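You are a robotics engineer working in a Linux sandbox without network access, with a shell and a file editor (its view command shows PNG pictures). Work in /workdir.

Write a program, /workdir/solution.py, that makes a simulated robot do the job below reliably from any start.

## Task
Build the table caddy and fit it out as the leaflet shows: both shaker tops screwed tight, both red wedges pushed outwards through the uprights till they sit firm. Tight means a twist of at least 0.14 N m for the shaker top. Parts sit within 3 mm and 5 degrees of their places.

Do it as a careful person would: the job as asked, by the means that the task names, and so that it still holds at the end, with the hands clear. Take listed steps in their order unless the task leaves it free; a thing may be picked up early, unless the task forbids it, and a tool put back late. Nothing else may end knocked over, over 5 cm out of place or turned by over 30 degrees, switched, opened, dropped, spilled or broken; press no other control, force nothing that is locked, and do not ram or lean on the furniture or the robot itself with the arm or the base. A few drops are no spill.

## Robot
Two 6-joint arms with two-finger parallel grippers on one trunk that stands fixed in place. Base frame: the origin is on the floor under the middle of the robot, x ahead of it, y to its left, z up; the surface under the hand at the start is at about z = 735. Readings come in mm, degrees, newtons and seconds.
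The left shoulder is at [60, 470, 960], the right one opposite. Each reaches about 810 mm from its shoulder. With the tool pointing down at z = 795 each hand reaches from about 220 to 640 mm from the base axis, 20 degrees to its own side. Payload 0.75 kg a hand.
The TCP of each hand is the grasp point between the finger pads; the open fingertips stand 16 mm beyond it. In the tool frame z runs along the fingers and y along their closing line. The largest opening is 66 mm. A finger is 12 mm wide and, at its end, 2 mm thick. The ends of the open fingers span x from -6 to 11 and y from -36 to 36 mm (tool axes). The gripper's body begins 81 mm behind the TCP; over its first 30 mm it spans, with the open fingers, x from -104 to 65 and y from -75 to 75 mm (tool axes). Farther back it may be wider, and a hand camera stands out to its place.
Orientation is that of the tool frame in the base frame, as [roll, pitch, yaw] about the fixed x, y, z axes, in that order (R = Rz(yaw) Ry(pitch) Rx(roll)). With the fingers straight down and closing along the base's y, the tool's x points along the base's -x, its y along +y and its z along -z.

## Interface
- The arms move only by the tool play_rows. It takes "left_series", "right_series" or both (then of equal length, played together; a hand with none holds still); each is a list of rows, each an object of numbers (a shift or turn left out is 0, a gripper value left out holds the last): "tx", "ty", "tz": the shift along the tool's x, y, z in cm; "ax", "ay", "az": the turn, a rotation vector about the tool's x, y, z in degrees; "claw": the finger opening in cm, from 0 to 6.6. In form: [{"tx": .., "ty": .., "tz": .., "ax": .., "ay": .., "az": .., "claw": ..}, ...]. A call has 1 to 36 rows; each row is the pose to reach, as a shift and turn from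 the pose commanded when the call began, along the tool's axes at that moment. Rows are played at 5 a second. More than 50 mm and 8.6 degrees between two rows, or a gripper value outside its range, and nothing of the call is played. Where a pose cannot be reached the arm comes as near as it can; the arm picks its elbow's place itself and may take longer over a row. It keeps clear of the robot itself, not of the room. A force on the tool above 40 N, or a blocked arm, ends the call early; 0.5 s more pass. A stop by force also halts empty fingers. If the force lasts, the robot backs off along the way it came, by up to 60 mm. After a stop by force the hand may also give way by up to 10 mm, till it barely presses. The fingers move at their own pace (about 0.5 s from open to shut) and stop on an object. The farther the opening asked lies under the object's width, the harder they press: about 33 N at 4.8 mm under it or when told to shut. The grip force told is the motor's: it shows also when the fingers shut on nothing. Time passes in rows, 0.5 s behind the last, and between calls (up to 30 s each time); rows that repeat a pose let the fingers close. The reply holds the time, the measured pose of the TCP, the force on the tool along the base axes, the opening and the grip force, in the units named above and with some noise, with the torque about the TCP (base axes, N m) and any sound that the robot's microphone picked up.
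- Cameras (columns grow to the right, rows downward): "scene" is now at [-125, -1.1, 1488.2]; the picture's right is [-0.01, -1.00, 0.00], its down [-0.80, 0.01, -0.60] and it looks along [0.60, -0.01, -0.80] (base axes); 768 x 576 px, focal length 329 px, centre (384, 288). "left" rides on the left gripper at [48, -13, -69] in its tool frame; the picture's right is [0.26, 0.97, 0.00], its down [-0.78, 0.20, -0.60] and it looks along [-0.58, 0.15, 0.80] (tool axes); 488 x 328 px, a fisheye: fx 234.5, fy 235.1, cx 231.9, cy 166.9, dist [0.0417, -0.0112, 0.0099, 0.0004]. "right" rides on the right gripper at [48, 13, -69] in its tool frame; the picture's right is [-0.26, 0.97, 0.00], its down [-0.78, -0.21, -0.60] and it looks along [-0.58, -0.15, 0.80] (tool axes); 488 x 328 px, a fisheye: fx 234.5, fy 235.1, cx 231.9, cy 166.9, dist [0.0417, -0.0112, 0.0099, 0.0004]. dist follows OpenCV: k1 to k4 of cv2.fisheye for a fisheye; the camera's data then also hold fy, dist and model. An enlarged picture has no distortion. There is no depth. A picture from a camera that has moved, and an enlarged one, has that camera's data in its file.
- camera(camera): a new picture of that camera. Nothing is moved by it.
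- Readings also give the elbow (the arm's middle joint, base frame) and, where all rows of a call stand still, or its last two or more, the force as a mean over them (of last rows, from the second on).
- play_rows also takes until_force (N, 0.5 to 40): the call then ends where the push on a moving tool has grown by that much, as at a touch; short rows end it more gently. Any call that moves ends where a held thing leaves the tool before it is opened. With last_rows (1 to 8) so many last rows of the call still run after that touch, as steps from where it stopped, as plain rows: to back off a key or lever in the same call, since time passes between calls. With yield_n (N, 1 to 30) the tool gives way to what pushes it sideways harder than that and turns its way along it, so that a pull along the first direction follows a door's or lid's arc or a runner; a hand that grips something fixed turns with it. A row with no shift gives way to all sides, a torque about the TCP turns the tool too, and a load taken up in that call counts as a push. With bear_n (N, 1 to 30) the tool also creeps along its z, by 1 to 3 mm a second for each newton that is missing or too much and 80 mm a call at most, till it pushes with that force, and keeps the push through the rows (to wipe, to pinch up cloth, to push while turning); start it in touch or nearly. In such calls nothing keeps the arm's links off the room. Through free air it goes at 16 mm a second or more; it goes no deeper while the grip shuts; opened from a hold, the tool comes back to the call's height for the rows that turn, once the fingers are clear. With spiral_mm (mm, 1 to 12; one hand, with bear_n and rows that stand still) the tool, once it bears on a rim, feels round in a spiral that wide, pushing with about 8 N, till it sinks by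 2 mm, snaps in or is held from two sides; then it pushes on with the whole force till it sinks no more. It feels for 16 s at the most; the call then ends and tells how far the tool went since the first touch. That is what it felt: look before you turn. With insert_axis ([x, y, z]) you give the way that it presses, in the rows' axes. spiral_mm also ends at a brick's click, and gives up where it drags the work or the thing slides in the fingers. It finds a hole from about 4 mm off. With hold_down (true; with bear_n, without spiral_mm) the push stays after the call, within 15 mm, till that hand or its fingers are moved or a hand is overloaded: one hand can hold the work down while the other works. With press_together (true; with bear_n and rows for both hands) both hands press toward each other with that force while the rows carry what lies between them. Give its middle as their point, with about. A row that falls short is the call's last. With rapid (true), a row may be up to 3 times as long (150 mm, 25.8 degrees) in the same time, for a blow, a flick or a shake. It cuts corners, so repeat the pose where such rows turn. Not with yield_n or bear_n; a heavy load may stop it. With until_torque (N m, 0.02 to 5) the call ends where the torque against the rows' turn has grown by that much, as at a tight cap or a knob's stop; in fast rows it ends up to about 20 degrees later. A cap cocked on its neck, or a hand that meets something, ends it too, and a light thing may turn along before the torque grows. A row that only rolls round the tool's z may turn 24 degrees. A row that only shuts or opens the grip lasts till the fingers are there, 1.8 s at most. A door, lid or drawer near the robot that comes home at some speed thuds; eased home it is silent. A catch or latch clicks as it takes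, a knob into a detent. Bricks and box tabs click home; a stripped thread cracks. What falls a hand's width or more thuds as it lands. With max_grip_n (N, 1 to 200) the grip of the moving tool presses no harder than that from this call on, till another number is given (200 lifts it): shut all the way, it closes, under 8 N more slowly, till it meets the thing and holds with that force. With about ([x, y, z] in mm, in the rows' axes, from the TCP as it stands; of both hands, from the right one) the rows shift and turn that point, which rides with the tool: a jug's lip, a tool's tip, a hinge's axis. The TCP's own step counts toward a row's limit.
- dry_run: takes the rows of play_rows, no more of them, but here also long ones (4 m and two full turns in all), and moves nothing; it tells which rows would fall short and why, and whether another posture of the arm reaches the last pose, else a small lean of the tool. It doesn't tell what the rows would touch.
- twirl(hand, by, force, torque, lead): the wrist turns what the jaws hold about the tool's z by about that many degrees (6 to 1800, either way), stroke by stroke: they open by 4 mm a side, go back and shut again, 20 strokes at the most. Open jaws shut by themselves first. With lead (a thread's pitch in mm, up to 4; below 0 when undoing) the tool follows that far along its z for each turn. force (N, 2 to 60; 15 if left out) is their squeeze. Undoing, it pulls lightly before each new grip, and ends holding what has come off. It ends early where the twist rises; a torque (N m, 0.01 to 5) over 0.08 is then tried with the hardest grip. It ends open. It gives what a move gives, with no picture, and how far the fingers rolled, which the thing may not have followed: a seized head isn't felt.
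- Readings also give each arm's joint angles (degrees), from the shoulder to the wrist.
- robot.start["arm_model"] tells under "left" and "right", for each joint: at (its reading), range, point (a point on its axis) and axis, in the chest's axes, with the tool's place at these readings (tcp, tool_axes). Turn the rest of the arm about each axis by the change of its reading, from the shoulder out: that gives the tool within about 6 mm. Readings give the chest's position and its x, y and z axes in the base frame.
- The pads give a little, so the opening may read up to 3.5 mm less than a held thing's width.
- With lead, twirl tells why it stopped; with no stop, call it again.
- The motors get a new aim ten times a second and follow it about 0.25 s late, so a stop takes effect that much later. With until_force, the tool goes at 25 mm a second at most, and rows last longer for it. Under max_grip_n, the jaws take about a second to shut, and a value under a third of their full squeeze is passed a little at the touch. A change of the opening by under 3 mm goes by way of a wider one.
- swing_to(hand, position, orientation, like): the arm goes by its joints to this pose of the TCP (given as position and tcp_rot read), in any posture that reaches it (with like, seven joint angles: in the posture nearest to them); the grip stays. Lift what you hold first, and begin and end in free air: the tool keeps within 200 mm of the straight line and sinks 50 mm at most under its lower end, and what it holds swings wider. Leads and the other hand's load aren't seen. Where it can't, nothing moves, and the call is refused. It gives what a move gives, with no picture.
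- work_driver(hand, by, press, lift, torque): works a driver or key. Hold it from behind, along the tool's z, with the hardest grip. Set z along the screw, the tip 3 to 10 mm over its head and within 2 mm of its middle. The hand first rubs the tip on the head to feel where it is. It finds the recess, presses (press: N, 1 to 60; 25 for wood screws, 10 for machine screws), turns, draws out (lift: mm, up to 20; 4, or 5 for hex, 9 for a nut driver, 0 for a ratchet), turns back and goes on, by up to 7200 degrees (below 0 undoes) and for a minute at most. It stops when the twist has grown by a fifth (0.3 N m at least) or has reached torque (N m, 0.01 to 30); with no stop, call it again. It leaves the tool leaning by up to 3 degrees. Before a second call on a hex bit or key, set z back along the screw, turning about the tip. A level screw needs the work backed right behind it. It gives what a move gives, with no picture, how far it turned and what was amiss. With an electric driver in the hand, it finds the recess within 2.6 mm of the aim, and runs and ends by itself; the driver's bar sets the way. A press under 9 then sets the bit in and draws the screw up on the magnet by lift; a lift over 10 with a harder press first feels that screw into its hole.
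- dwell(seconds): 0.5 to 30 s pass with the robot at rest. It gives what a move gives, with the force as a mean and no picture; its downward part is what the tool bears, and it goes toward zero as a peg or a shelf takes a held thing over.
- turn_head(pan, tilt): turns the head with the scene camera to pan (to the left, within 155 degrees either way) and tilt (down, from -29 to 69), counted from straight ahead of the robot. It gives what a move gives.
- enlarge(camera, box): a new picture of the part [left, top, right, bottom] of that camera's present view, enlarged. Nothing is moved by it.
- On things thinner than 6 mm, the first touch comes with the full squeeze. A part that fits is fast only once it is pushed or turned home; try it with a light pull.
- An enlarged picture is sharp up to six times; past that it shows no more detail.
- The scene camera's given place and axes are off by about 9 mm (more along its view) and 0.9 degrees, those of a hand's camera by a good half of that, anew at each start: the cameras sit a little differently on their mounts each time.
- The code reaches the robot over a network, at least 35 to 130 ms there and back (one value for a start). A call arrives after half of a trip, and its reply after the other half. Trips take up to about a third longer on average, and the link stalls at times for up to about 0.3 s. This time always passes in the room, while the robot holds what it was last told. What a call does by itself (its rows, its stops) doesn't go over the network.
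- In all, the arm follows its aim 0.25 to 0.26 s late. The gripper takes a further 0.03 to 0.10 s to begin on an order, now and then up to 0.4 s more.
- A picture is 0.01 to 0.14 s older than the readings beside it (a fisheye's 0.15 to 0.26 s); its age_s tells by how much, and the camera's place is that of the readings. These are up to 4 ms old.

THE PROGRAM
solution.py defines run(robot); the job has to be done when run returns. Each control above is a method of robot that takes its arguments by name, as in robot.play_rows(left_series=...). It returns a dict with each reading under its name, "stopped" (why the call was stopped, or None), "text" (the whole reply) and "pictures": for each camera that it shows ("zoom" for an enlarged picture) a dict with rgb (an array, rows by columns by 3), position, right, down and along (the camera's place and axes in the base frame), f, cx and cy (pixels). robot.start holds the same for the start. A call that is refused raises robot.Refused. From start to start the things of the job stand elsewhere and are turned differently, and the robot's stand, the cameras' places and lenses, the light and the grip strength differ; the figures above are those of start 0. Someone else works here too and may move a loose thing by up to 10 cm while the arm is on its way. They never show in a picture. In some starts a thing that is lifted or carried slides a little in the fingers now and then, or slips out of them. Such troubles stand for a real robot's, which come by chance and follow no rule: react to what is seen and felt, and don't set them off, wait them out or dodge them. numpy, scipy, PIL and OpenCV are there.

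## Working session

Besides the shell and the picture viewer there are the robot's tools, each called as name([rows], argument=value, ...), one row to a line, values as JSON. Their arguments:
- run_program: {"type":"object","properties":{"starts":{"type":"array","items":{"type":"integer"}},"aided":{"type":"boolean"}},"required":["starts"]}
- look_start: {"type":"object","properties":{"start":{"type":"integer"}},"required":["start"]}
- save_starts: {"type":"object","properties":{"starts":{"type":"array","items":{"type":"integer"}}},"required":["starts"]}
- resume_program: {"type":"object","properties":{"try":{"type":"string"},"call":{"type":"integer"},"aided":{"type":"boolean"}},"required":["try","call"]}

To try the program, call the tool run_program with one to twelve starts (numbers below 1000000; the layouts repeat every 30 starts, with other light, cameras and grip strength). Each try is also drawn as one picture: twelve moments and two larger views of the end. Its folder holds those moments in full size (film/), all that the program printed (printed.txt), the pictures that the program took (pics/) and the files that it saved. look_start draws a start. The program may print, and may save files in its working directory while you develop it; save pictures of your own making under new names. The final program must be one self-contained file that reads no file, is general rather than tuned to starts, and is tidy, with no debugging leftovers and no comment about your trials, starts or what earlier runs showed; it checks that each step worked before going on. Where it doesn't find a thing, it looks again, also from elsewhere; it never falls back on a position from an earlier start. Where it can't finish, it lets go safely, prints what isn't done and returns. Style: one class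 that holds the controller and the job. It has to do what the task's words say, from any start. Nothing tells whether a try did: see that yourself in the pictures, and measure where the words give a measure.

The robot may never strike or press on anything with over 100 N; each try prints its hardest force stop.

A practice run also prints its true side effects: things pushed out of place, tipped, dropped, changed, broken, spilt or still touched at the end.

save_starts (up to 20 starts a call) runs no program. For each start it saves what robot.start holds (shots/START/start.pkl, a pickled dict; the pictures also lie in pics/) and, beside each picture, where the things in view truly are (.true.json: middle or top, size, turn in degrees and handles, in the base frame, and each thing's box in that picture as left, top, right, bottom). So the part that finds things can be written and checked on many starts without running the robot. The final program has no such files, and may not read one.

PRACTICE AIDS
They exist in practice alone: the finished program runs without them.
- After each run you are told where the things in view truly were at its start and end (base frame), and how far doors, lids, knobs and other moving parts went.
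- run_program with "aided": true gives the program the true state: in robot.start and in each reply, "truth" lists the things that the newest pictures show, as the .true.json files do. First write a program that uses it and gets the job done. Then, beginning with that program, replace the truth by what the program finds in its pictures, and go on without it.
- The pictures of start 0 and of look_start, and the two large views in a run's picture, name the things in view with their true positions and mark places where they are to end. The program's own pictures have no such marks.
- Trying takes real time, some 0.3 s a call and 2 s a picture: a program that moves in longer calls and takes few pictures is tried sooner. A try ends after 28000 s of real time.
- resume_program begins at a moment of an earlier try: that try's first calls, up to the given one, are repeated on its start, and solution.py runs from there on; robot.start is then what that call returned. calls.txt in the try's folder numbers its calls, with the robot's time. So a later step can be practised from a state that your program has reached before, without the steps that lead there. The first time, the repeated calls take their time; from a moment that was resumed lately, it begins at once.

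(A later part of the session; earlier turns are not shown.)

```bash
cd /workdir && cat src/h_see.py
```

```text
    # ------------------------------------------------------------ seeing

    def eye(self, camera):
        return self.scene if camera == "scene" else self.tool(self.arms[camera]) @ self.arms[camera].mount

    def photograph(self, camera, point, radius):
        """An enlarged view of what lies within the radius round the point."""
        lens, ahead = self.lenses[camera], local(self.eye(camera), point)
        if camera == "scene":
            size = np.clip(2 * radius * lens.focal[1] / ahead[2], 96, lens.size[1]) * np.array([4 / 3, 1])
        else:
            size = np.clip(2 * np.arctan(radius / norm(ahead)) * lens.focal[1], 110, 320) * np.ones(2)
        middle = np.clip(project(lens, ahead), size / 2, lens.size - size / 2)
        reply = self.robot.enlarge(camera=camera, box=np.r_[middle - size / 2, middle + size / 2].tolist())
        view = make_view(reply["pictures"]["zoom"])
        view.camera, view.tint = camera, view.tint - self.grey.get(camera, 0)
        return view

    def tool_doubt(self, arm):
        slope = calibrated(arm.hand, arm.unknowns, arm.joints)[1]
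        return np.linalg.cholesky(slope @ arm.covariance @ slope.T + MODEL_NOISE)

    def measure(self, views, doubts, arm=None, wide=True):
        """Fits the things of the (thing, doubt) pairs, and the arm's tool, to the views.

        Nothing is changed. For each thing the result holds its pose, the number of its edge
        points in sight and the share of them that was found.
        """
        tools = {hand: frame(self.tool(other), self.tool_doubt(other) if other is arm else FIXED)
                 for hand, other in self.arms.items()}
        limbs = {hand: [(shape, frame(place, carrier=tools[hand])) for shape, place in self.arm_bodies(other)]
                 for hand, other in self.arms.items()}
        carriers = {id(other.load): tools[hand] for hand, other in self.arms.items()}
        wanted, frames, base = {id(thing): doubt for thing, doubt in doubts}, {}, None
        for thing in sorted(self.things + [thing for thing, _ in doubts], key=lambda thing: thing.kind is not BASE):
            if id(thing) not in frames:
                carrier = carriers.get(id(thing), base if thing.seat is not None else None)
                pivot = apply(carrier.start, FINGERTIP) if id(thing) in carriers else None
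                frames[id(thing)] = thing.kind.shape, frame(thing.pose, wanted.get(id(thing), FIXED), pivot, carrier)
                base = frames[id(thing)][1] if thing.kind is BASE else base
        standing = [(shape, frame(place)) for shape, place in self.fixtures] + list(frames.values())
        sightings = []
        for view in views:
            blockers = standing + [limb for hand in limbs for limb in limbs[hand][:2 if hand == view.camera else None]]
            camera = frame(self.eye(view.camera), carrier=tools.get(view.camera))
            shown = [frames[key] for key in wanted] + (limbs[arm.hand][:2] if arm and view.camera == "scene" else [])
            sightings += [sighting(view, camera, shape, body, blockers) for shape, body in shown]
        result = fit(sightings, wide)
        result.sightings, result.tool, result.things = sightings, arm and tools[arm.hand], []
        for thing, _ in doubts:
            body = frames[id(thing)][1]
            own = [seen for seen in sightings if seen.body is body]
            count = sum(seen.count for seen in own)
            result.things.append(Record(thing=thing, pose=body.pose, count=count,
                                        match=sum(seen.match * seen.count for seen in own) / (count + 1e-9)))
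        return result

    def accept(self, result, arm=None):
        """Takes over a measurement, and lets it improve the arm's calibration."""
        for seen in result.things:
            seen.thing.pose = seen.pose
        if arm is not None:
            tool, whiten = result.tool, np.linalg.inv(result.tool.doubt)
            gained = whiten.T @ (np.linalg.inv(result.covariance[tool.columns, tool.columns]) - np.eye(6)) @ whiten
            arm.fixes.append((arm.joints, tool.pose, np.linalg.solve(np.eye(6) + gained @ MODEL_NOISE, gained)))
            arm.unknowns, arm.covariance = solve_calibration(arm.hand, arm.unknowns, arm.fixes)
            arm.trim = inverse(calibrated(arm.hand, arm.unknowns, arm.joints)[0]) @ tool.pose
            if arm.load is not None:
                arm.grip = inverse(tool.pose) @ arm.load.pose

    def all_of(self, kind):
        return [thing for thing in self.things if thing.kind is kind]

    def on_table(self, points, margin=0.0):
        return np.all(np.abs(local(self.table.pose, points)[..., :2]) < BENCH.shape.solids[0, 3:5] - margin, axis=-1)

    def set_grey(self, camera, views):
        """Takes the table's colour in these views as that camera's neutral."""
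        grid = np.array(list(itertools.product(range(330, 700, 12), range(-520, 520, 12), [TABLE])))
        eye, tints = self.eye(camera), []
        for view in views:
            pixels = project(view, local(eye, grid))
            u, v = pixels[in_picture(view, pixels)].astype(int).T
            bare = ~silhouettes(view, eye, self.bodies())[v, u] & (view.lab[v, u, 0] > 30)
            tints.append(view.tint[v, u][bare])
        tints = np.vstack(tints)
        grey = np.median(tints, axis=0)
        for _ in range(3):
            grey = np.median(tints[np.argsort(norm(tints - grey))[:len(tints) // 2]], axis=0)
        self.grey[camera] = self.grey.get(camera, 0) + grey
        for view in views:
            view.tint = view.tint - grey

    def overview(self):
        return [self.photograph("scene", [470, y, 770], 250) for y in (380, 0, -400)]

    def screens(self, height, *but):
        """All that reaches above that height and so may hide what lies there."""
        bodies = self.bodies(*but) + [body for arm in self.arms.values() for body in self.arm_bodies(arm)]
        return [(shape, place) for shape, place in bodies if apply(place, shape.corners)[:, 2].max() > height]

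    def convincing(self, view, seen, least):
        """Whether a fitted part has enough of its edges, and its colour, in the view."""
        kind = seen.thing.kind
        screens = self.screens(apply(seen.pose, kind.shape.centre)[2])
        return seen.match > least and seen.count > 25 and colour_share(view, self.eye(view.camera), kind, seen.pose, screens) > 0.4

    def bears(self, points, level):
        """Which of the points have something under them at that height over the table."""
        feet = np.c_[points[:, :2], np.full(len(points), TABLE + level), np.zeros(len(points))]
        return self.on_table(points, -20) & ((level == 0) | (np.abs(clearance(feet, self.bodies())) < 3))

    def detect(self, thing, views, rests, levels=(0,), least=0.62):
        """Takes for the missing part the likeliest one that the views show and a closer look confirms."""
        kind, candidates = thing.kind, []
        for view, level in itertools.product(views, (16, 0) if kind is PLATE else levels):
            eye = self.eye(view.camera)
            known = cv2.dilate(silhouettes(view, eye, self.screens(TABLE + level + 3)).astype(np.uint8), np.ones((3, 3))) > 0
            allowed = partial(self.bears, level=0 if kind is PLATE else level)
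            candidates += [(score, place, view.camera) for rest in rests
                           for score, place in propose(view, eye, kind, rest, known, TABLE + level, allowed)[:3]]
        tried = []
        for score, place, camera in sorted(candidates, key=lambda candidate: -candidate[0]):
            middle = apply(place, kind.shape.centre)
            if score < least or len(tried) > 2 or any(norm(middle - other) < 0.5 * kind.shape.radius for other in tried):
                continue
            tried.append(middle)
            view = self.photograph(camera, middle, kind.shape.radius + 12)
            rivals = [new_thing(kind, other) for rival, other, _ in candidates if rival > score - 0.2
                      and norm(apply(other, kind.shape.centre) - middle) < 0.5 * kind.shape.radius]
            best = max((self.measure([view], [(rival, loose_doubt(rival, 3))]).things[0] for rival in rivals),
                       key=lambda seen: seen.match)
            if self.convincing(view, best, 0.72):
                self.found(thing, best.pose)
                return True
        return False

    def found(self, thing, place):
        thing.pose = place if thing.pose is None else nearest_turn(thing.kind, place, thing.pose)
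        self.missing = [other for other in self.missing if other is not thing]
        self.things.append(thing)

    def lose(self, thing):
        self.things.remove(thing)
        self.missing.append(thing)
        thing.step, thing.seat, thing.fast = None, None, False

    def level_scene(self, views):
        """Corrects the scene camera's height and tilt, so that all that was found lies on the table."""
        views = views + [self.photograph("scene", centre_of(thing), 140) for thing in self.things
                         if thing.kind in (RACK, BASE, PLATE)]
        for things, doubt in ((self.things, spread([0, 0, 8], [0.9, 0.9, 0])),
                              (self.things + [self.table], spread([0, 0, 1], [0.1, 0.1, 0]))):
            camera = frame(self.scene, doubt, np.array([500, 0, TABLE]))
            bodies = [(thing.kind.shape, frame(thing.pose, spread([5, 5, 0], [0, 0, 0.5]))) for thing in things]
            blockers = bodies + [(shape, frame(place)) for shape, place in self.screens(0, *self.things)]
            fit([sighting(view, camera, *body, blockers) for view in views for body in bodies], things is not self.things)
            self.scene = camera.pose
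            for thing, (_, body) in zip(things, bodies):
                thing.pose = body.pose

    def gather(self, views, kinds):
        """Finds the missing parts of these kinds that stand the right way up, the plainest first."""
        for least, kind in itertools.product((0.8, 0.62), kinds):
            for thing in [thing for thing in self.missing if thing.kind is kind]:
                if not self.detect(thing, views, kind.rests[:1], least=least):
                    break

    def survey(self):
        """Clears the view and finds the table and what stands on it."""
        for hand, arm in self.arms.items():
            picture = self.robot.camera(camera=hand)["pictures"][hand]
            self.lenses[hand] = make_view(picture)
            arm.mount = inverse(forward(hand, arm.joints)[0]) @ camera_pose(picture)
        for arm in self.arms.values():
            self.swing(arm, self.solve(arm, PARKING[arm.hand]))
        rack = new_thing(RACK)
        for pan, tilt in ((0, 48), (-12, 52), (10, 44)):
            self.robot.turn_head(pan=pan, tilt=tilt)
            picture = self.robot.camera(camera="scene")["pictures"]["scene"]
            self.lenses["scene"], self.scene = make_view(picture), camera_pose(picture)
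            views = self.overview()
            self.set_grey("scene", views)
            if self.detect(rack, views, RACK.rests):
                break
        else:
            raise RuntimeError("the rack of the uprights is not in sight")
        rack.pose = nearest_turn(RACK, rack.pose, turn(Z, -90))
        self.table.pose = rack.pose @ turn(Z, 90) @ shift(40, 250, 0)
        for thing, socket in zip([thing for thing in self.missing if thing.kind is UPRIGHT], RACK_SOCKETS):
            self.found(thing, rack.pose @ socket)
        self.gather(views, (HOLDER, PLATE, BASE))
        self.level_scene(views)
        self.gather(views, (HOLDER, PLATE, BASE, BAR, SHAKER, POT, TOP, WEDGE))
        self.fixtures.append((BACK_OF_TABLE, self.table.pose))
        self.fixtures += [(BATTENS, plate.pose) for plate in self.all_of(PLATE) if plate.pose[2, 3] > TABLE + 8]
        self.surveyed = True

    def viewpoints(self, arm, point, distances, margin=45):
        """Free tool poses, turned in all sorts of ways, from which the hand's camera sees the point."""
        count = 1500
        angles = self.random.uniform([-np.pi, 0, -np.pi], [np.pi, 0.75, np.pi], (count, 3))
        tools = np.tile(np.eye(4), (count, 1, 1))
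        tools[:, :3, :3] = Rotation.from_euler("ZYZ", angles).as_matrix() @ DOWN[:3, :3]
        ahead = apply(arm.mount, np.outer(self.random.uniform(*distances, count), unit([0, -0.33, 1])))
        tools[:, :3, 3] = point - np.einsum("nij,nj->ni", tools[:, :3, :3], ahead)
        eyes = (tools @ arm.mount)[:, :3, 3]
        tools = tools[(leeway(self.solve(arm, tools)) > 6) & (unit(eyes - point)[:, 2] > 0.6)]
        return tools[self.room(arm, self.solve(arm, tools), FULL_OPENING) > margin]

    def calibrate_mount(self, arm):
        """Finds the hand camera's true place from its view of the fingers."""
        camera, sightings = frame(arm.mount, spread(3.8, 0.35)), []
        for opening in (14, 40, FULL_OPENING):
            self.set_opening(arm, opening)
            view = self.photograph(arm.hand, apply(self.eye(arm.hand), [0, 0, 100]), 100)
            fingers = [(FINGERS[side], frame(shift(0, side * arm.width / 2, 0))) for side in FINGERS]
            sightings += [sighting(view, camera, *finger, fingers) for finger in fingers]
        fits = []
        for trial in range(12):
            camera.start = twisted(arm.mount, camera.doubt @ self.random.standard_normal(6) * min(trial, 1))
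            fits.append((fit(sightings).match, camera.pose))
            if fits[-1][0] > 0.85:
                break
        arm.mount = max(fits, key=lambda pair: pair[0])[1]

    def calibrate(self, arm):
        """Looks at the boards from the postures that tell most about the arm's errors."""
        marks = [thing for thing in self.things if thing.kind in (BASE, PLATE, RACK)]
        tools = np.vstack([self.viewpoints(arm, centre_of(mark), (230, 400))[:150] for mark in marks])
        slopes = np.array([calibrated(arm.hand, arm.unknowns, joints)[1] for joints in self.solve(arm, tools)])
        unused = np.ones(len(tools), bool)
        for attempt in range(16):
            gain = np.linalg.slogdet(slopes @ arm.covariance @ slopes.swapaxes(1, 2) + MODEL_NOISE)[1]
            best = np.argmax(np.where(unused, gain, -np.inf))
            unused &= norm(tools[:, :3, 3] - tools[best, :3, 3]) > 40
            self.travel(arm, tools[best], margin=40)
            if attempt == 0 and not arm.fixes:
                self.calibrate_mount(arm)
            view = self.photograph(arm.hand, apply(self.eye(arm.hand), [0, -30, 100]), 75)
            result = self.measure([view], [(thing, FIXED) for thing in self.things], arm)
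            if result.match > 0.62 and result.count > 200:
                self.accept(result, arm)
                if arm.hand not in self.grey:
                    self.set_grey(arm.hand, [view])
            if len(arm.fixes) == FIXES:
                self.park(arm)
                return
        raise RuntimeError(f"the {arm.hand} arm could not be calibrated")


    # ------------------------------------------------------------ keeping track

    def views_of(self, point, radius, arm=None):
        return [self.photograph(camera, point, radius) for camera in ["scene"] + ([arm.hand] if arm else [])]

    def caddy_doubts(self, near):
        """Doubts for the rest of the caddy, if a thing is near it. Its parts are expected near their seats."""
        if self.base in self.missing or norm((centre_of(near) - self.base.pose[:3, 3])[:2]) > 160:
            return []
        self.base.pose = shift(*self.base.pose[:2, 3], TABLE) @ turn(Z, heading(self.base.pose))
        seated = [thing for thing in self.things if thing.seat is not None and thing is not near]
        for thing in seated:
            thing.pose = twisted(thing.pose, twist_between(thing.pose, self.base.pose @ thing.seat) * SEAT_PULL)
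        return ([(self.base, loose_doubt(self.base, 1.5))] * (near is not self.base)
                + [(thing, spread([0.6, 0.6, 0.25], 0.4)) for thing in seated])

    def sight(self, thing, arm=None, mm=3.0):
        """Measures a standing part anew; tells whether it is still about where it was."""
        views = self.views_of(centre_of(thing), thing.kind.shape.radius + (45 if arm else 15), arm)
        for doubt in (mm, 3 * mm):
            result = self.measure(views, [(thing, loose_doubt(thing, doubt)), *self.caddy_doubts(thing)], arm)
            if result.things[0].match > 0.7 and result.things[0].count > 20:
                self.accept(result, arm)
                return True
        return False

    def sight_load(self, arm):
        """Measures how the held part sits in the fingers, in which it may have slid."""
        views = self.views_of(centre_of(arm.load), arm.load.kind.shape.radius + 50, arm)
        doubt = np.kron(np.eye(2), self.tool(arm)[:3, :3]) @ IN_HAND
        others, results = self.caddy_doubts(arm.load), []
        for wider in (1, 3, 7):
            results.append(self.measure(views, [(arm.load, doubt * wider ** SLIDING), *others], arm))
            if results[-1].things[0].match > 0.8:
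                break
        result = max(results, key=lambda result: result.things[0].match)
        if result.things[0].match < 0.62:
            raise RuntimeError(f"the {arm.load.kind.name} is not seen in the fingers")
        self.accept(result, arm)

    def review(self):
        """Checks that the loose parts are still where they were, and looks for those that are not."""
        views = self.overview()
        for thing in [thing for thing in self.things if thing.seat is None and thing.kind is not RACK]:
            seen = self.measure(views, [(thing, loose_doubt(thing, 1))], wide=False).things[0]
            if seen.count > 20 and seen.match < 0.6:
                self.park(*self.arms.values())
                if not self.sight(thing):
                    self.lose(thing)
        if self.missing:
            self.park(*self.arms.values())
            views = self.overview()
        for thing in sorted(self.missing, key=lambda thing: -thing.kind.shape.radius):
            if not self.detect(thing, views, thing.kind.rests[:1]) and thing.pose is not None:
                self.find(thing, views)

    def guess(self, thing):
        """Looks for a missing part straight under where it was last, where it may hang or lean."""
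        view = self.photograph("scene", centre_of(thing) - 40 * Z, thing.kind.shape.radius + 70)
        lowest = apply(thing.pose, thing.kind.shape.corners)[:, 2].min()
        guesses = [new_thing(thing.kind, shift(0, 0, -fall) @ thing.pose) for fall in np.arange(0, lowest - TABLE + 12, 12)]
        best = max((self.measure([view], [(guess, loose_doubt(guess, 8))]).things[0] for guess in guesses),
                   key=lambda seen: seen.match * min(seen.count, 40))
        if self.convincing(view, best, 0.8):
            self.found(thing, best.pose)
        return thing not in self.missing

    def find(self, thing, views):
        """Looks for a missing part however it lies, and then with the hands where the head can't see."""
        if self.detect(thing, views, thing.kind.rests, LEVELS) or thing.pose is not None and self.guess(thing):
            return
        grid = apply(self.table.pose, list(itertools.product(range(-345, 150, 30), range(-630, 640, 30), [12])))
        grid = grid[clearance(np.c_[grid, np.zeros(len(grid))], self.bodies()) > 5]
        odds = 0.1 + ~in_sight(grid, self.scene[:3, 3], self.bodies())
        if thing.pose is not None:
            odds *= 1 + 8 * np.exp(-(norm(grid - centre_of(thing)) / 200) ** 2)
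        near = norm(grid[:, None] - grid) < 90
        for _ in range(8):
            best = np.argmax(near @ odds)
            arm = self.arms["left" if grid[best, 1] > 0 else "right"]
            self.park(self.other(arm))
            tools = self.viewpoints(arm, grid[best], (220, 380))[:40]
            shown = [near[best] & in_sight(grid, (tool @ arm.mount)[:3, 3], self.bodies()) for tool in tools]
            odds[near[best]] *= 0.4
            if shown:
                choice = np.argmax(np.dot(shown, odds))
                odds[shown[choice]] *= 0.2
                self.travel(arm, tools[choice], FULL_OPENING, 40)
                if self.detect(thing, [self.photograph(arm.hand, grid[best], 140)], thing.kind.rests, LEVELS):
                    return
        raise RuntimeError(f"a {thing.kind.name} is not to be found")
```

```bash
cd /workdir && cat src/i_handle.py src/z_run.py
```

```text
    # ------------------------------------------------------------ planning grasps

    def grasp_costs(self, arm, thing, place, rise, more, grasps):
        """The cost of each grasp on each like turn of a part at that place; infinite where it is of no use."""
        kind = thing.kind
        tools = place @ kind.turns @ (grasps.aims if place is thing.pose else grasps.holds)[:, None]
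        costs = np.full(tools.shape[:2], np.inf)
        which, turns = np.nonzero(tools[..., 2, 2] < 0.1)
        tools = tools[which, turns]
        stages = np.array([tools @ shift(0, 0, -back) for back in (0, 20, kind.stand_off)] + [shift(0, 0, rise) @ tools])
        joints = self.solve(arm, stages)
        spare = leeway(joints).min(0)
        cost = (grasps.costs[which] + (np.arccos(np.clip(-tools[:, 2, 2], -1, 1)) / 0.5) ** 2
                + np.maximum(12 - spare, 0) / 6)
        usable = np.flatnonzero((spare > 0) & (np.ptp(joints, axis=0).max(1) < 1.3))
        obstacles = [*self.bodies(thing), *more, (BENCH.shape, self.table.pose)]
        for postures in joints:
            fingers, rest = (clearance(beads, obstacles, 16).min(1)
                             for beads in self.arm_beads(arm, postures[usable], grasps.openings[which[usable]]))
            rest = np.minimum(rest, trunk_room(arm.hand, postures[usable]))
            cost[usable] += np.maximum(5 - fingers, 0) / 2 + (16 - rest) / 8
            usable = usable[(fingers > 1) & (rest > 4)]
        costs[which[usable], turns[usable]] = cost[usable]
        return costs

    def options(self, thing, place, rise=LIFT, more=(), grasps=None):
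        return np.array([self.grasp_costs(arm, thing, place, rise, more, grasps or thing.kind.grasps)
                         for arm in self.arms.values()])

    def seat_options(self, thing, step, station, grasps=None):
        seat, entry = station @ step.seat, shift(step.entries[0] * step.way)
        return self.options(thing, seat, 0, (), grasps) / 2 + self.options(thing, seat @ entry, LIFT, (), grasps) / 2

    def new_plan(self, thing, side, grasps, which, twin):
        return Record(arm=list(self.arms.values())[side], hold=grasps.holds[which], aim=grasps.aims[which],
                      width=grasps.widths[which], opening=grasps.openings[which], turn=thing.kind.turns[twin],
                      stand_off=thing.kind.stand_off)

    def best_plan(self, thing, picks, place, sets, grasps=None):
        """The cheapest arm and grasp that serve both to pick the part and to set it at that place, if any."""
        total = picks.min(2) + sets.min(2)
        side, which = np.unravel_index(total.argmin(), total.shape)
        if np.isinf(total[side, which]):
            return None
        plan = self.new_plan(thing, side, grasps or thing.kind.grasps, which, picks[side, which].argmin())
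        plan.cost, plan.place = total[side, which], place @ thing.kind.turns[sets[side, which].argmin()]
        return plan

    def spots(self, thing, rest, hands):
        """Free places on the table for a part lying so, the handiest for those pairs of arms first."""
        spots = self.table.pose @ planar(self.random.uniform([-350, -640, 0, 0], [100, 640, 0, 2 * np.pi], (3000, 4))) @ rest
        spots = spots[self.on_table(carried(spots, thing.kind.shape.corners[::3]), 25).all(1)]
        room = clearance(carried(spots, thing.kind.beads), self.bodies(thing) + self.reserved, 70).min(1)
        centres = spots[:, :3] @ [*thing.kind.shape.centre, 1]
        costs = ((70 - room) / 15 + norm(centres - centre_of(thing)) / 300
                 + 4 * ~in_sight(centres, self.scene[:3, 3], self.bodies(thing) + self.reserved)
                 + sum((stretch(centres)[able].min(0) / 70) ** 2 for able in hands))
        order = [k for k in np.argsort(costs) if room[k] > 22][:150]
        return zip(spots[order], costs[order])

    # ------------------------------------------------------------ handling

    def reach(self, thing, plan):
        """Brings the open fingers round a part."""
        arm = plan.arm
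        thing.pose = thing.pose @ plan.turn
        self.travel(arm, thing.pose @ plan.aim @ shift(0, 0, -plan.stand_off), plan.opening)
        planned = thing.pose
        if not self.sight(thing, arm) or not alike(thing.kind, thing.pose, planned, 10, 10):
            raise RuntimeError(f"the {thing.kind.name} is not where it was")
        arm.plan = plan
        self.settle(arm, thing.pose @ plan.aim @ shift(0, 0, -19))
        self.glide(arm, thing.pose @ plan.aim, 8, free=False)
        if gap(self.tool(arm), thing.pose @ plan.aim)[0] > 5:
            raise RuntimeError(f"the fingers don't get round the {thing.kind.name}")

    def shut(self, arm):
        self.set_opening(arm, 0)
        if not -4.5 < arm.width - arm.plan.width < 3:
            raise RuntimeError(f"the {arm.hand} hand missed its grasp")

    def take_hold(self, thing, plan):
        arm = plan.arm
        self.park(self.other(arm))
        self.reach(thing, plan)
        self.shut(arm)
        thing.pose = thing.pose @ plan.aim @ inverse(plan.hold)
        arm.load, arm.grip, plan.origin = thing, inverse(self.tool(arm)) @ thing.pose, thing.pose

    def pick(self, thing, plan, rise=LIFT):
        self.take_hold(thing, plan)
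        self.glide(plan.arm, shift(0, 0, rise) @ self.tool(plan.arm), 10)
        self.sight_load(plan.arm)

    def release(self, arm):
        """Opens the fingers and draws them back the way they came."""
        plan, arm.plan, arm.load = arm.plan, None, None
        self.set_opening(arm, max(plan.opening, arm.width + 6))
        self.glide(arm, self.tool(arm) @ shift(0, 0, -plan.stand_off))

    def set_down(self, arm, place):
        thing = arm.load
        self.travel(arm, shift(0, 0, LIFT) @ place @ inverse(arm.grip))
        self.sight_load(arm)
        self.glide(arm, shift(0, 0, -2) @ place @ inverse(arm.grip), 8, free=False)
        self.release(arm)
        thing.pose = place
        if not self.sight(thing, arm):
            raise RuntimeError(f"the {thing.kind.name} did not stay where it was put")

    def set_aside(self, thing, wanted):
        """Moves a part to a free place from which one of the wanted grasps can take it, or else turns it over."""
        picks, plans = self.options(thing, thing.pose), []
        if np.isinf(picks).all() or np.isinf(wanted).all():
            raise RuntimeError(f"the {thing.kind.name} can't be grasped")
        hands = [np.isfinite(costs).any((1, 2)) for costs in (picks, wanted)]
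        for rest in thing.kind.rests:
            righted = rest[2, 2] > thing.pose[2, 2] + 0.5
            for spot, cost in self.spots(thing, rest, hands):
                sets = self.options(thing, spot, more=self.reserved)
                plan, sequel = self.best_plan(thing, picks, spot, sets), self.best_plan(thing, sets, spot, wanted)
                if plan and (sequel or righted):
                    plans.append((cost + plan.cost + (sequel.cost if sequel else 500), plan))
                if sum(cost < 500 for cost, _ in plans) >= 10:
                    break
            if any(cost < 500 for cost, _ in plans):
                break
        if not plans:
            raise RuntimeError(f"there is no place to set the {thing.kind.name} down")
        plan = min(plans, key=lambda pair: pair[0])[1]
        self.pick(thing, plan)
        self.set_down(plan.arm, plan.place)

    def rub(self, arm, goal, way):
        """Circles round the goal with a light push, so that the load finds its way in."""
        across, middle = unit(np.cross(way, X if abs(way[2]) > 0.7 else Z)), centre_of(arm.load)
        tools = [twisted(goal, np.r_[2.5 * rotation(angle * way) @ across, 0.012 * np.sin(2 * angle) * Z], middle)
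                 for angle in np.linspace(0, 3 * np.pi, 13)]
        self.drive(arm, self.solve(arm, np.array(tools + [goal])), free=False)

    def ease(self, arm, goal, way):
        """Moves the load along the way to the goal, rubbing where it catches."""
        def left():
            return (goal - self.tool(arm))[:3, 3] @ way

        def stage(length):
            return shift(min(length - left(), 0) * way) @ goal

        rubs = 0
        while rubs < 2:
            before = left()
            self.glide(arm, stage(26), 4 if before < 15 else 8, free=False)
            if before < 26 and left() < 5:
                return
            if before - left() < 16:
                rubs += 1
                self.rub(arm, stage(6), way)


def run(robot):
    Caddy(robot).work()
```

```bash
cd /workdir && cat src/j_job.py
```

```text
    # ------------------------------------------------------------ the base

    def ways_to(self, station):
        """Ways along which the base can slide there, clear of all that has to stay."""
        stay = self.fixtures + [(thing.kind.shape, thing.pose) for thing in self.things if thing.kind in (PLATE, RACK)]
        shares = np.linspace(0, 1, 9)
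        for start in sorted(self.base.pose @ BASE.turns, key=lambda start: gap(start, station)[1]):
            twist = twist_between(start, station)
            for late, bow in itertools.product((1, 2.5, 0.4), (0, 30, -30, 60, -60)):
                way = np.array([shift(0, bow * np.sin(np.pi * share), 0)
                                @ twisted(start, twist * share ** np.repeat([max(1 / late, 1), max(late, 1)], 3))
                                for share in shares])
                room = clearance(carried(way, BASE.beads), stay).min(1)
                if room[-1] < 12:
                    return
                if room.min() > min(10, room[0] - 1):
                    yield way

    def workable(self, station):
        """Whether the arms can bring the plate to a base that stands there, and tighten both tops."""
        plate, = self.all_of(PLATE)
        if not self.best_plan(plate, self.options(plate, plate.pose), station, self.seat_options(plate, STEPS[2], station)):
            return False
        for step in [step for step in STEPS if step.kind is SHAKER]:
            others = [(other.kind.shape, station @ other.seat) for other in STEPS
                      if other.kind not in (BAR, WEDGE) and norm(other.seat[:2, 3] - step.seat[:2, 3]) > 1]
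            if not self.pair_of_holds(station @ step.seat, others + self.fixtures, 15):
                return False
        return True

    def choose_station(self):
        """A way for the base to where the arms best reach its seats, with the round holes to the robot."""
        left, right = (apply(calibrated_frames(hand, arm.unknowns)[1], shoulder(hand)) for hand, arm in self.arms.items())
        chest = planar([*(left + right)[:2] / 2, TABLE, np.arctan2(right[0] - left[0], left[1] - right[1])])
        states = np.array(list(itertools.product(range(335, 400, 12), range(-200, 200, 10), [0], np.radians(range(-110, -65, 10)))))
        stations, costs = chest @ planar(states), ((states[:, 0] - 370) / 25) ** 2
        for step in STEPS:
            beyond = stretch((stations @ step.seat @ step.kind.grasps.holds[0])[:, :3] @ [*FINGERTIP, 1])
            own = int(step.kind not in (PLATE, HOLDER))
            costs += (np.minimum(beyond[own], beyond[1 - own] + 120) / 60) ** 2 * (4 if step.kind is PLATE else 1)
        stations = stations[np.argsort(costs)]
        for station in stations[self.on_table(carried(stations, BASE.beads)[..., :3], 4).all(1)]:
            way = next(self.ways_to(station), None)
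            if way is not None and self.workable(station):
                return way
        raise RuntimeError("there is no place to build the caddy")

    def hinders(self, thing):
        """Whether a part that can be grasped now is in the caddy's way, or would be hemmed in when its turn comes."""
        room = clearance(carried(thing.pose[None], thing.kind.beads), self.reserved, 200).min()
        cost = self.options(thing, thing.pose).min() if room < 200 else np.inf
        built = list(itertools.takewhile(lambda body: body[0] is not thing.kind.shape, self.reserved))
        return np.isfinite(cost) and (room < 18 or self.options(thing, thing.pose, more=built).min() > cost + 5)

    def make_room(self, way):
        """Keeps free the base's way and the caddy's place at its end."""
        self.reserved = [(BASE.shape, place) for place in way] + [(step.kind.shape, way[-1] @ step.seat) for step in STEPS]
        for _ in range(10):
            hindering = [thing for thing in self.things if thing.kind not in (BASE, PLATE, RACK, UPRIGHT)
                         and apply(thing.pose, thing.kind.shape.corners)[:, 2].min() < TABLE + 8 and self.hinders(thing)]
            if not hindering:
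                return
            thing = min(hindering, key=lambda thing: self.options(thing, thing.pose).min())
            self.set_aside(thing, self.options(thing, shift(0, 0, 260) @ way[-1], 0))
            self.review()

    def drag(self, way):
        """Slides the base along the way as far as one grasp can take it."""
        costs = np.cumsum([self.options(self.base, place, 0) for place in way], 0)
        tools = way[:, None, None] @ BASE.turns @ BASE.grasps.holds[:, None]
        joints = np.stack([self.solve(arm, tools) for arm in self.arms.values()], 1)
        costs[1:][np.maximum.accumulate(np.abs(np.diff(joints, axis=0)).max(-1)) > 1] = np.inf
        count = np.isfinite(costs).any((1, 2, 3)).sum()
        if count < 2:
            raise RuntimeError("the base can't be grasped")
        side, which, twin = np.unravel_index(costs[count - 1].argmin(), costs.shape[1:])
        plan = self.new_plan(self.base, side, BASE.grasps, which, twin)
        self.take_hold(self.base, plan)
        path = self.solve(plan.arm, way[:count] @ plan.turn @ inverse(plan.arm.grip))
        self.drive(plan.arm, self.paced(plan.arm, path, 8), free=False)
        self.release(plan.arm)
        if not self.sight(self.base, plan.arm, 8):
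            raise RuntimeError("the base did not follow")

    def place_base(self):
        """Draws the base to where the arms can build on it."""
        self.review()
        for thing in [thing for thing in self.missing if thing.kind in (BASE, PLATE, HOLDER, BAR)]:
            self.find(thing, self.overview())
        way = self.choose_station()
        self.make_room(way)
        for _ in range(6):
            misses = [norm(self.base.pose[:3, 3] - place[:3, 3]) + 2.5 * misfit(BASE, self.base.pose, place)[1] for place in way]
            here = min(np.argmin(misses), len(way) - 2)
            self.base.pose = nearest_turn(BASE, self.base.pose, way[here])
            if misses[-1] < 6 or misses[-1] < 20 and self.workable(self.base.pose):
                self.base_near = True
                return
            self.drag(np.array([self.base.pose, *way[here + 1:]]))
        raise RuntimeError("the base could not be drawn near")

    # ------------------------------------------------------------ building

    def occupant(self, step):
        return next((thing for thing in self.things if thing.step is step), None)

    def guides(self, step):
        """The built-in parts into or onto which that step's part goes."""
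        things = [thing for thing in self.all_of(step.guide) if thing.seat is not None]
        return [thing for thing in things if thing.seat[0, 3] * step.seat[0, 3] >= 0]

    def in_line(self, step, seat, distance):
        """The pose so far before the seat that is in line with the guides as they were measured."""
        goal, guides = self.base.pose @ seat @ shift(distance * step.way), self.guides(step)
        if not guides or step.guide is PLATE and distance < 5:
            return goal
        points = apply(goal, [guide.seat[0, 3] * (len(guides) - 1) * seat[0, :3] for guide in guides])
        moves = np.array([apply(guide.pose @ inverse(self.base.pose @ guide.seat), point) - point
                          for guide, point in zip(guides, points)]) * [1, 1, 0]
        spin = np.cross(points[-1] - points[0], moves[-1] - moves[0]) / (2 * POST) ** 2
        return twisted(goal, np.r_[moves.mean(0), spin])

    def short_of(self, thing, step):
        """How far a part is before its seat, and how far beside the way to it."""
        offset = local(self.base.pose @ step.seat, thing.pose[:3, 3])
        distance = offset @ unit(step.way)
        return distance, norm(offset - distance * unit(step.way))

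    def entered(self, thing, step):
        distance, aside = self.short_of(thing, step)
        return (-12 < distance < max(step.entries[0] - 2, 3) and aside < 9
                and misfit(thing.kind, thing.pose, self.base.pose @ step.seat)[1] < 20)

    def fit_in(self, arm, step, seat):
        """Threads the load past each of its entries and on to its seat."""
        thing, way = arm.load, -unit((self.base.pose @ seat)[:3, :3] @ step.way)

        def tool_at(distance):
            return self.in_line(step, seat, distance) @ inverse(arm.grip)

        def past(entry):
            return self.short_of(thing, step)[0] < max(entry - 3, step.stop + 5)

        for entry in step.entries:
            if entry != step.entries[0] and not past(entry + 12):
                self.ease(arm, tool_at(entry + 5), way)
            for _ in itertools.takewhile(lambda _: not past(entry), range(4)):
                self.settle(arm, tool_at(entry + 6), arm.grip[:3, 3], 1.5)
                self.sight_load(arm)
                self.settle(arm, tool_at(entry + 3), arm.grip[:3, 3])
                self.ease(arm, tool_at(max(entry - 9, step.stop)), way)
                self.sight_load(arm)
            if not past(entry):
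                raise RuntimeError(f"the {step.name} does not go in")
        for _ in itertools.takewhile(lambda _: not past(0), range(3)):
            if step.guide is PLATE:
                self.ease(arm, tool_at(4), way)
                self.sight_load(arm)
                self.settle(arm, tool_at(2), arm.grip[:3, 3])
            self.ease(arm, tool_at(step.stop), way)
            self.sight_load(arm)

    def choose(self, step):
        """A part for the step and how to grasp it; if need be, one is first laid out anew."""
        things, seat = [thing for thing in self.all_of(step.kind) if thing.step is None], self.base.pose @ step.seat
        sets = self.seat_options(things[0], step, self.base.pose)
        for _ in range(4):
            picks = [self.options(thing, thing.pose) for thing in things]
            plans = [(thing, self.best_plan(thing, pick, seat, sets)) for thing, pick in zip(things, picks)]
            if any(plan for _, plan in plans):
                return min([pair for pair in plans if pair[1]], key=lambda pair: pair[1].cost)
            self.set_aside(things[np.argmin([pick.min() for pick in picks])], sets)
        raise RuntimeError(f"no grasp brings the {step.name} to its place")

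    def enrol(self, thing, step):
        """Counts a part as built in if it sits well; a wedge need only have entered."""
        slack = 0.3 * self.tries[step.name]
        seat = self.base.pose @ step.seat
        if (self.entered(thing, step) and self.short_of(thing, step)[1] < 3 + slack and lean(thing.pose) < 6
                if step.kind in (TOP, WEDGE) else alike(thing.kind, thing.pose, seat, 2.1 + slack, 3.3 + slack)):
            thing.step, thing.seat = step, inverse(self.base.pose) @ nearest_turn(thing.kind, seat, thing.pose)
        return thing.step is step

    def install(self, step):
        """Puts in the step's part, or sets right one that has got stuck or sits askew."""
        self.review()
        self.make_room([self.base.pose])
        if all(thing.step for thing in self.all_of(step.kind)):
            self.find(next(thing for thing in self.missing if thing.kind is step.kind), self.overview())
        thing = next((thing for thing in self.all_of(step.kind) if thing.step is None and self.entered(thing, step)), None)
        if thing is None:
            thing, plan = self.choose(step)
            seat = inverse(self.base.pose) @ plan.place
            self.pick(thing, plan)
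            self.travel(plan.arm, shift(0, 0, LIFT - 6) @ self.in_line(step, seat, step.entries[0] + 6) @ inverse(plan.arm.grip))
        elif self.sight(thing) and self.enrol(thing, step):
            return
        else:
            picks = self.options(thing, thing.pose, 5)
            plan = self.best_plan(thing, picks, thing.pose, picks + self.options(
                thing, nearest_turn(thing.kind, self.base.pose @ step.seat, thing.pose), 5))
            if plan is None:
                raise RuntimeError(f"the {step.name} sits askew and can't be grasped")
            self.take_hold(thing, plan)
            seat = nearest_turn(thing.kind, step.seat, inverse(self.base.pose) @ thing.pose)
        self.sight_load(plan.arm)
        self.fit_in(plan.arm, step, seat)
        self.release(plan.arm)
        if not (self.sight(thing, plan.arm, 2) and self.enrol(thing, step)):
            raise RuntimeError(f"the {step.name} does not sit right")

    # ------------------------------------------------------------ screwing

    def holds_round(self, arm, point, tilts, sweep, obstacles):
        """Tool poses at that point of a round part from which the hand can sweep so many steps of 5 degrees."""
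        tools = (shift(point) @ np.array([turn(Z, angle) for angle in range(0, 360, 5)])
                 @ np.array([DOWN @ turn(Y, tilt) @ shift(-FINGERTIP) for tilt in tilts])[:, None])
        joints = self.solve(arm, np.array([tools, tools @ shift(0, 0, -TOP.stand_off)]))
        good = (leeway(joints).min(0) > 0) & (np.abs(joints[0] - joints[1]).max(-1) < 0.8)
        room = np.where(good, 5 + leeway(joints[0]), -99)
        for postures in joints[:, good]:
            fingers, rest = (clearance(beads, obstacles, 20).min(1) for beads in self.arm_beads(arm, postures, SCREW_OPENING))
            room[good] = np.min([room[good], fingers + 4, rest, trunk_room(arm.hand, postures) + 1], 0)
        room = np.min([np.roll(room, k, 1) for k in range(sweep + 1)], 0)
        room[np.abs(joints[0] - np.roll(joints[0], sweep, 1)).max(-1) > 0.15 * sweep + 0.1] = -99
        rows, columns = np.nonzero(room > 5)
        beads = [part for k in {0, sweep} for fingers, rest in [self.arm_beads(arm, joints[0][rows, columns - k], SCREW_OPENING)]
                 for part in (fingers[:, np.tile(FINGER_BEADS[:, 2] < -5, 2)], rest)]
        return Record(arm=arm, tools=tools[rows, columns], beads=np.concatenate(beads, 1),
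                      merits=np.minimum(room[rows, columns], 13) - np.abs(tilts)[rows] / (12 if sweep else 40))

    def pair_of_holds(self, shaker, obstacles, least):
        """(arm, tool pose) for a hand on a shaker at that pose and for one on its top, at least so far apart."""
        best, obstacles = (-np.inf, None), obstacles + [(BENCH.shape, self.table.pose)]
        for holder, turner in itertools.permutations(self.arms.values()):
            holds = self.holds_round(holder, shaker[:3, 3] + 53 * Z, [-70, -65, -60, -55, 50, 55, 60, 65, 70], 0, obstacles)
            turns = self.holds_round(turner, shaker[:3, 3] + (TOP_HOME + 12) * Z, [-40, -30, -20, 20, 30], 4, obstacles)
            flat = turns.beads.reshape(-1, 4)
            for tool, beads, merit in zip(holds.tools, holds.beads, holds.merits) if len(flat) else ():
                gaps = (cdist(flat[:, :3], beads[:, :3]) - flat[:, 3:] - beads[:, 3]).reshape(len(turns.tools), -1).min(1)
                merits = np.where(gaps > least, np.minimum(gaps, 18) + turns.merits + merit, -np.inf)
                if merits.max() > best[0]:
                    best = merits.max(), [(holder, tool), (turner, turns.tools[merits.argmax()])]
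        return best[1]

    def clasp(self, thing, arm, tool):
        """Grasps a shaker or its top with the tool turned so, and returns the hold on its upright axis."""
        hold = shift(-thing.pose[:3, 3]) @ tool
        self.travel(arm, tool @ shift(0, 0, -TOP.stand_off), SCREW_OPENING)
        if not self.sight(thing, arm, 1):
            raise RuntimeError(f"the {thing.kind.name} is not where it was")
        arm.plan = Record(opening=SCREW_OPENING, width=42, stand_off=TOP.stand_off)
        self.settle(arm, shift(thing.pose[:3, 3]) @ hold @ shift(0, 0, -19))
        self.settle(arm, shift(thing.pose[:3, 3]) @ hold)
        self.shut(arm)
        return hold

    def top_height(self, top, shaker, arm=None):
        """Measures how high a top is on its shaker."""
        if not self.sight(top, arm, 2):
            raise RuntimeError("the shaker top has come off")
        height = top.pose[2, 3] - shaker.pose[2, 3]
        top.seat[2, 3] = shaker.seat[2, 3] + height
        return height

    def run_down(self, top, shaker, height):
        """Screws a top down with one hand; pressing on it keeps the shaker from turning along."""
        obstacles = self.bodies(top, shaker) + [(BENCH.shape, self.table.pose)]
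        holds = max((self.holds_round(arm, shaker.pose[:3, 3] + (TOP_HOME + 14) * Z, range(-30, 31, 10), STROKE // 5, obstacles)
                     for arm in self.arms.values()), key=lambda holds: holds.merits.max(initial=-99))
        if not len(holds.tools):
            raise RuntimeError("no hand can turn the shaker top")
        arm = holds.arm
        self.park(self.other(arm))
        hold = self.clasp(top, arm, pose(holds.tools[holds.merits.argmax()], top.pose[:3, 3] + 12 * Z) @ shift(-FINGERTIP))
        angles = np.r_[0, 0, np.linspace(0, STROKE, 12), STROKE, STROKE]
        for stroke in range(int((height - TOP_HOME) / PITCH * 360 / STROKE) + 3):
            heights = np.maximum(height + 0.7 - (stroke * STROKE + angles) * PITCH / 360, TOP_HOME + 0.4)
            path = self.solve(arm, np.array([shift(shaker.pose[:3, 3] + z * Z) @ turn(Z, -angle) @ hold
                                             for z, angle in zip(heights, angles)]))
            if stroke:
                self.regrip(arm, path[2:-2])
            self.drive(arm, path, free=False, forces=np.outer([6, 12] + [16] * 12 + [9, 3], -Z))
        self.release(arm)
        top.pose = pose(top.pose, shaker.pose[:3, 3] + (TOP_HOME + 0.5) * Z)
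        return self.top_height(top, shaker, arm)

    def regrip(self, arm, path):
        """Opens, goes back to the start of the stroke and shuts again."""
        self.set_opening(arm, SCREW_OPENING)
        self.drive(arm, path[::-1])
        self.settle(arm, self.tool(arm, path[0]), within=1.2)
        self.shut(arm)

    def tighten(self, top, shaker):
        """Holds the shaker with one hand and turns the top with the other; tells whether it got tight."""
        pair = self.pair_of_holds(shaker.pose, self.bodies(top, shaker), 9)
        if not pair:
            raise RuntimeError("the hands can't hold the shaker and its top at once")
        (holder, tool), (turner, other_tool) = pair
        other_hold = shift(-shaker.pose[:3, 3] - TOP_HOME * Z) @ other_tool
        self.park(turner)
        self.clasp(shaker, holder, tool)
        hold = self.clasp(top, turner, shift(top.pose[:3, 3]) @ other_hold)
        path = self.solve(turner, shift(top.pose[:3, 3]) @ np.array([turn(Z, -angle) for angle in range(0, 21, 2)]) @ hold)
        for stroke in range(8):
            if stroke:
                self.regrip(turner, path[::2])
            twists = []
            for joints in itertools.takewhile(lambda _: max(twists, default=0) < FULL_TWIST, path[1:]):
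                self.drive(turner, [joints], free=False)
                twists.append((self.reply[f"{turner.hand}_ft_torque"][2] - self.reply[f"{holder.hand}_ft_torque"][2]) / 2)
            if np.median(twists[-3:]) > TIGHT_TWIST:
                break
        self.release(turner)
        self.park(turner)
        self.release(holder)
        return self.top_height(top, shaker, holder) < TOP_HOME + 1.5 and np.median(twists[-3:]) > TIGHT_TWIST

    def screw(self, step):
        top, (shaker,) = self.occupant(step), self.guides(step)
        height = top.pose[2, 3] - shaker.pose[2, 3]
        for _ in range(3):
            height = self.run_down(top, shaker, height)
            if height < TOP_HOME + 1.2:
                top.fast = self.tighten(top, shaker)
                return

    # ------------------------------------------------------------ wedging

    def drive_wedge(self, step):
        """Squeezes the wedge's head towards the upright, a millimetre at a time, till the grip meets resistance."""
        wedge = self.occupant(step)
        seated = new_thing(WEDGE, self.in_line(step, step.seat, 0))
        costs = self.options(wedge, seated.pose, 0, grasps=SQUEEZES)
        plan = self.best_plan(wedge, costs, seated.pose, costs, SQUEEZES)
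        if plan is None:
            raise RuntimeError(f"no hand can push the {step.name} home")
        arm = plan.arm
        self.park(self.other(arm))
        self.travel(arm, seated.pose @ plan.hold @ shift(0, 0, -plan.stand_off), plan.opening)
        if not self.sight(wedge, arm, 2):
            raise RuntimeError(f"the {step.name} is not where it was")
        arm.plan, goal = plan, self.in_line(step, step.seat, 0) @ plan.hold
        short = max(self.short_of(wedge, step)[0], 0)
        wide = self.in_line(step, step.seat, short / 2) @ plan.hold
        self.settle(arm, wide @ shift(0, 0, -15))
        self.settle(arm, wide)
        self.glide(arm, goal, opening=plan.width + 8, free=False)
        for opening in plan.width + np.array([3, 1, 0, -1, -2, -3, -4]):
            self.set_opening(arm, opening)
            if opening < plan.width and self.reply[f"{arm.hand}_grasp_force"] > FIRM:
                break
        firm = self.reply[f"{arm.hand}_grasp_force"] > FIRM
        self.release(arm)
        wedge.fast = self.sight(wedge, arm, 2) and self.short_of(wedge, step)[0] < (1 if firm else -2)

    # ------------------------------------------------------------ the whole job

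    def check_caddy(self):
        """Looks the caddy over with the arms away; what has left its seat counts as not built in."""
        if not (self.sight(self.base) or self.sight(self.base, mm=25)):
            raise RuntimeError("the caddy is not where it was")
        for thing in [thing for thing in self.things if thing.seat is not None]:
            if not self.sight(thing, mm=1.5):
                self.lose(thing)
            elif not alike(thing.kind, thing.pose, self.base.pose @ thing.seat, 5, 6):
                thing.step, thing.seat, thing.fast = None, None, False

    def inspect(self):
        self.park(*self.arms.values())
        self.check_caddy()
        self.inspected = all(self.occupant(step) for step in STEPS)

    def duties(self):
        """What is still to do, in the leaflet's order, as (words, action) pairs."""
        if not self.surveyed:
            yield "finding the parts", self.survey
        for arm in self.arms.values():
            if len(arm.fixes) < FIXES:
                yield f"calibrating the {arm.hand} arm", partial(self.calibrate, arm)
        if not self.base_near:
            yield "drawing the base near", self.place_base
        for step in STEPS:
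            thing = self.occupant(step)
            if thing is None:
                yield step.name, partial(self.install, step)
            if step.kind in (TOP, WEDGE) and not (thing and thing.fast):
                yield f"fastening the {step.name}", partial(self.screw if step.kind is TOP else self.drive_wedge, step)
        if not self.inspected:
            yield "checking the caddy", self.inspect

    def let_go(self, arm):
        """Leaves the load where the caddy bears it or else where it came from, and draws back."""
        if arm.load is not None and arm.width < arm.plan.width / 2:
            arm.load = None
        thing = arm.load
        if thing not in (None, self.base) and not any(self.entered(thing, step) for step in STEPS if step.kind is thing.kind):
            self.set_down(arm, arm.plan.origin)
        elif arm.plan is not None:
            self.release(arm)

    def recover(self):
        """Frees and parks the hands after a trouble, and sees what has become of the caddy."""
        arms = sorted(self.arms.values(), key=lambda arm: -self.tool(arm)[2, 3])
        for _, arm in itertools.product(range(3), arms):
            with suppress(*self.troubles):
                self.let_go(arm)
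                self.park(arm)
        if self.base_near:
            with suppress(*self.troubles):
                self.check_caddy()

    def work(self):
        while duty := next(self.duties(), None):
            words, action = duty
            self.tries[words] += 1
            if self.tries[words] > PATIENCE:
                break
            try:
                action()
            except self.troubles as trouble:
                print(f"{words}: {trouble}")
                self.recover()
        left = [words for words, _ in self.duties()]
        print(f"Not done: {', '.join(left)}." if left else "The caddy is built and fitted out.")
```

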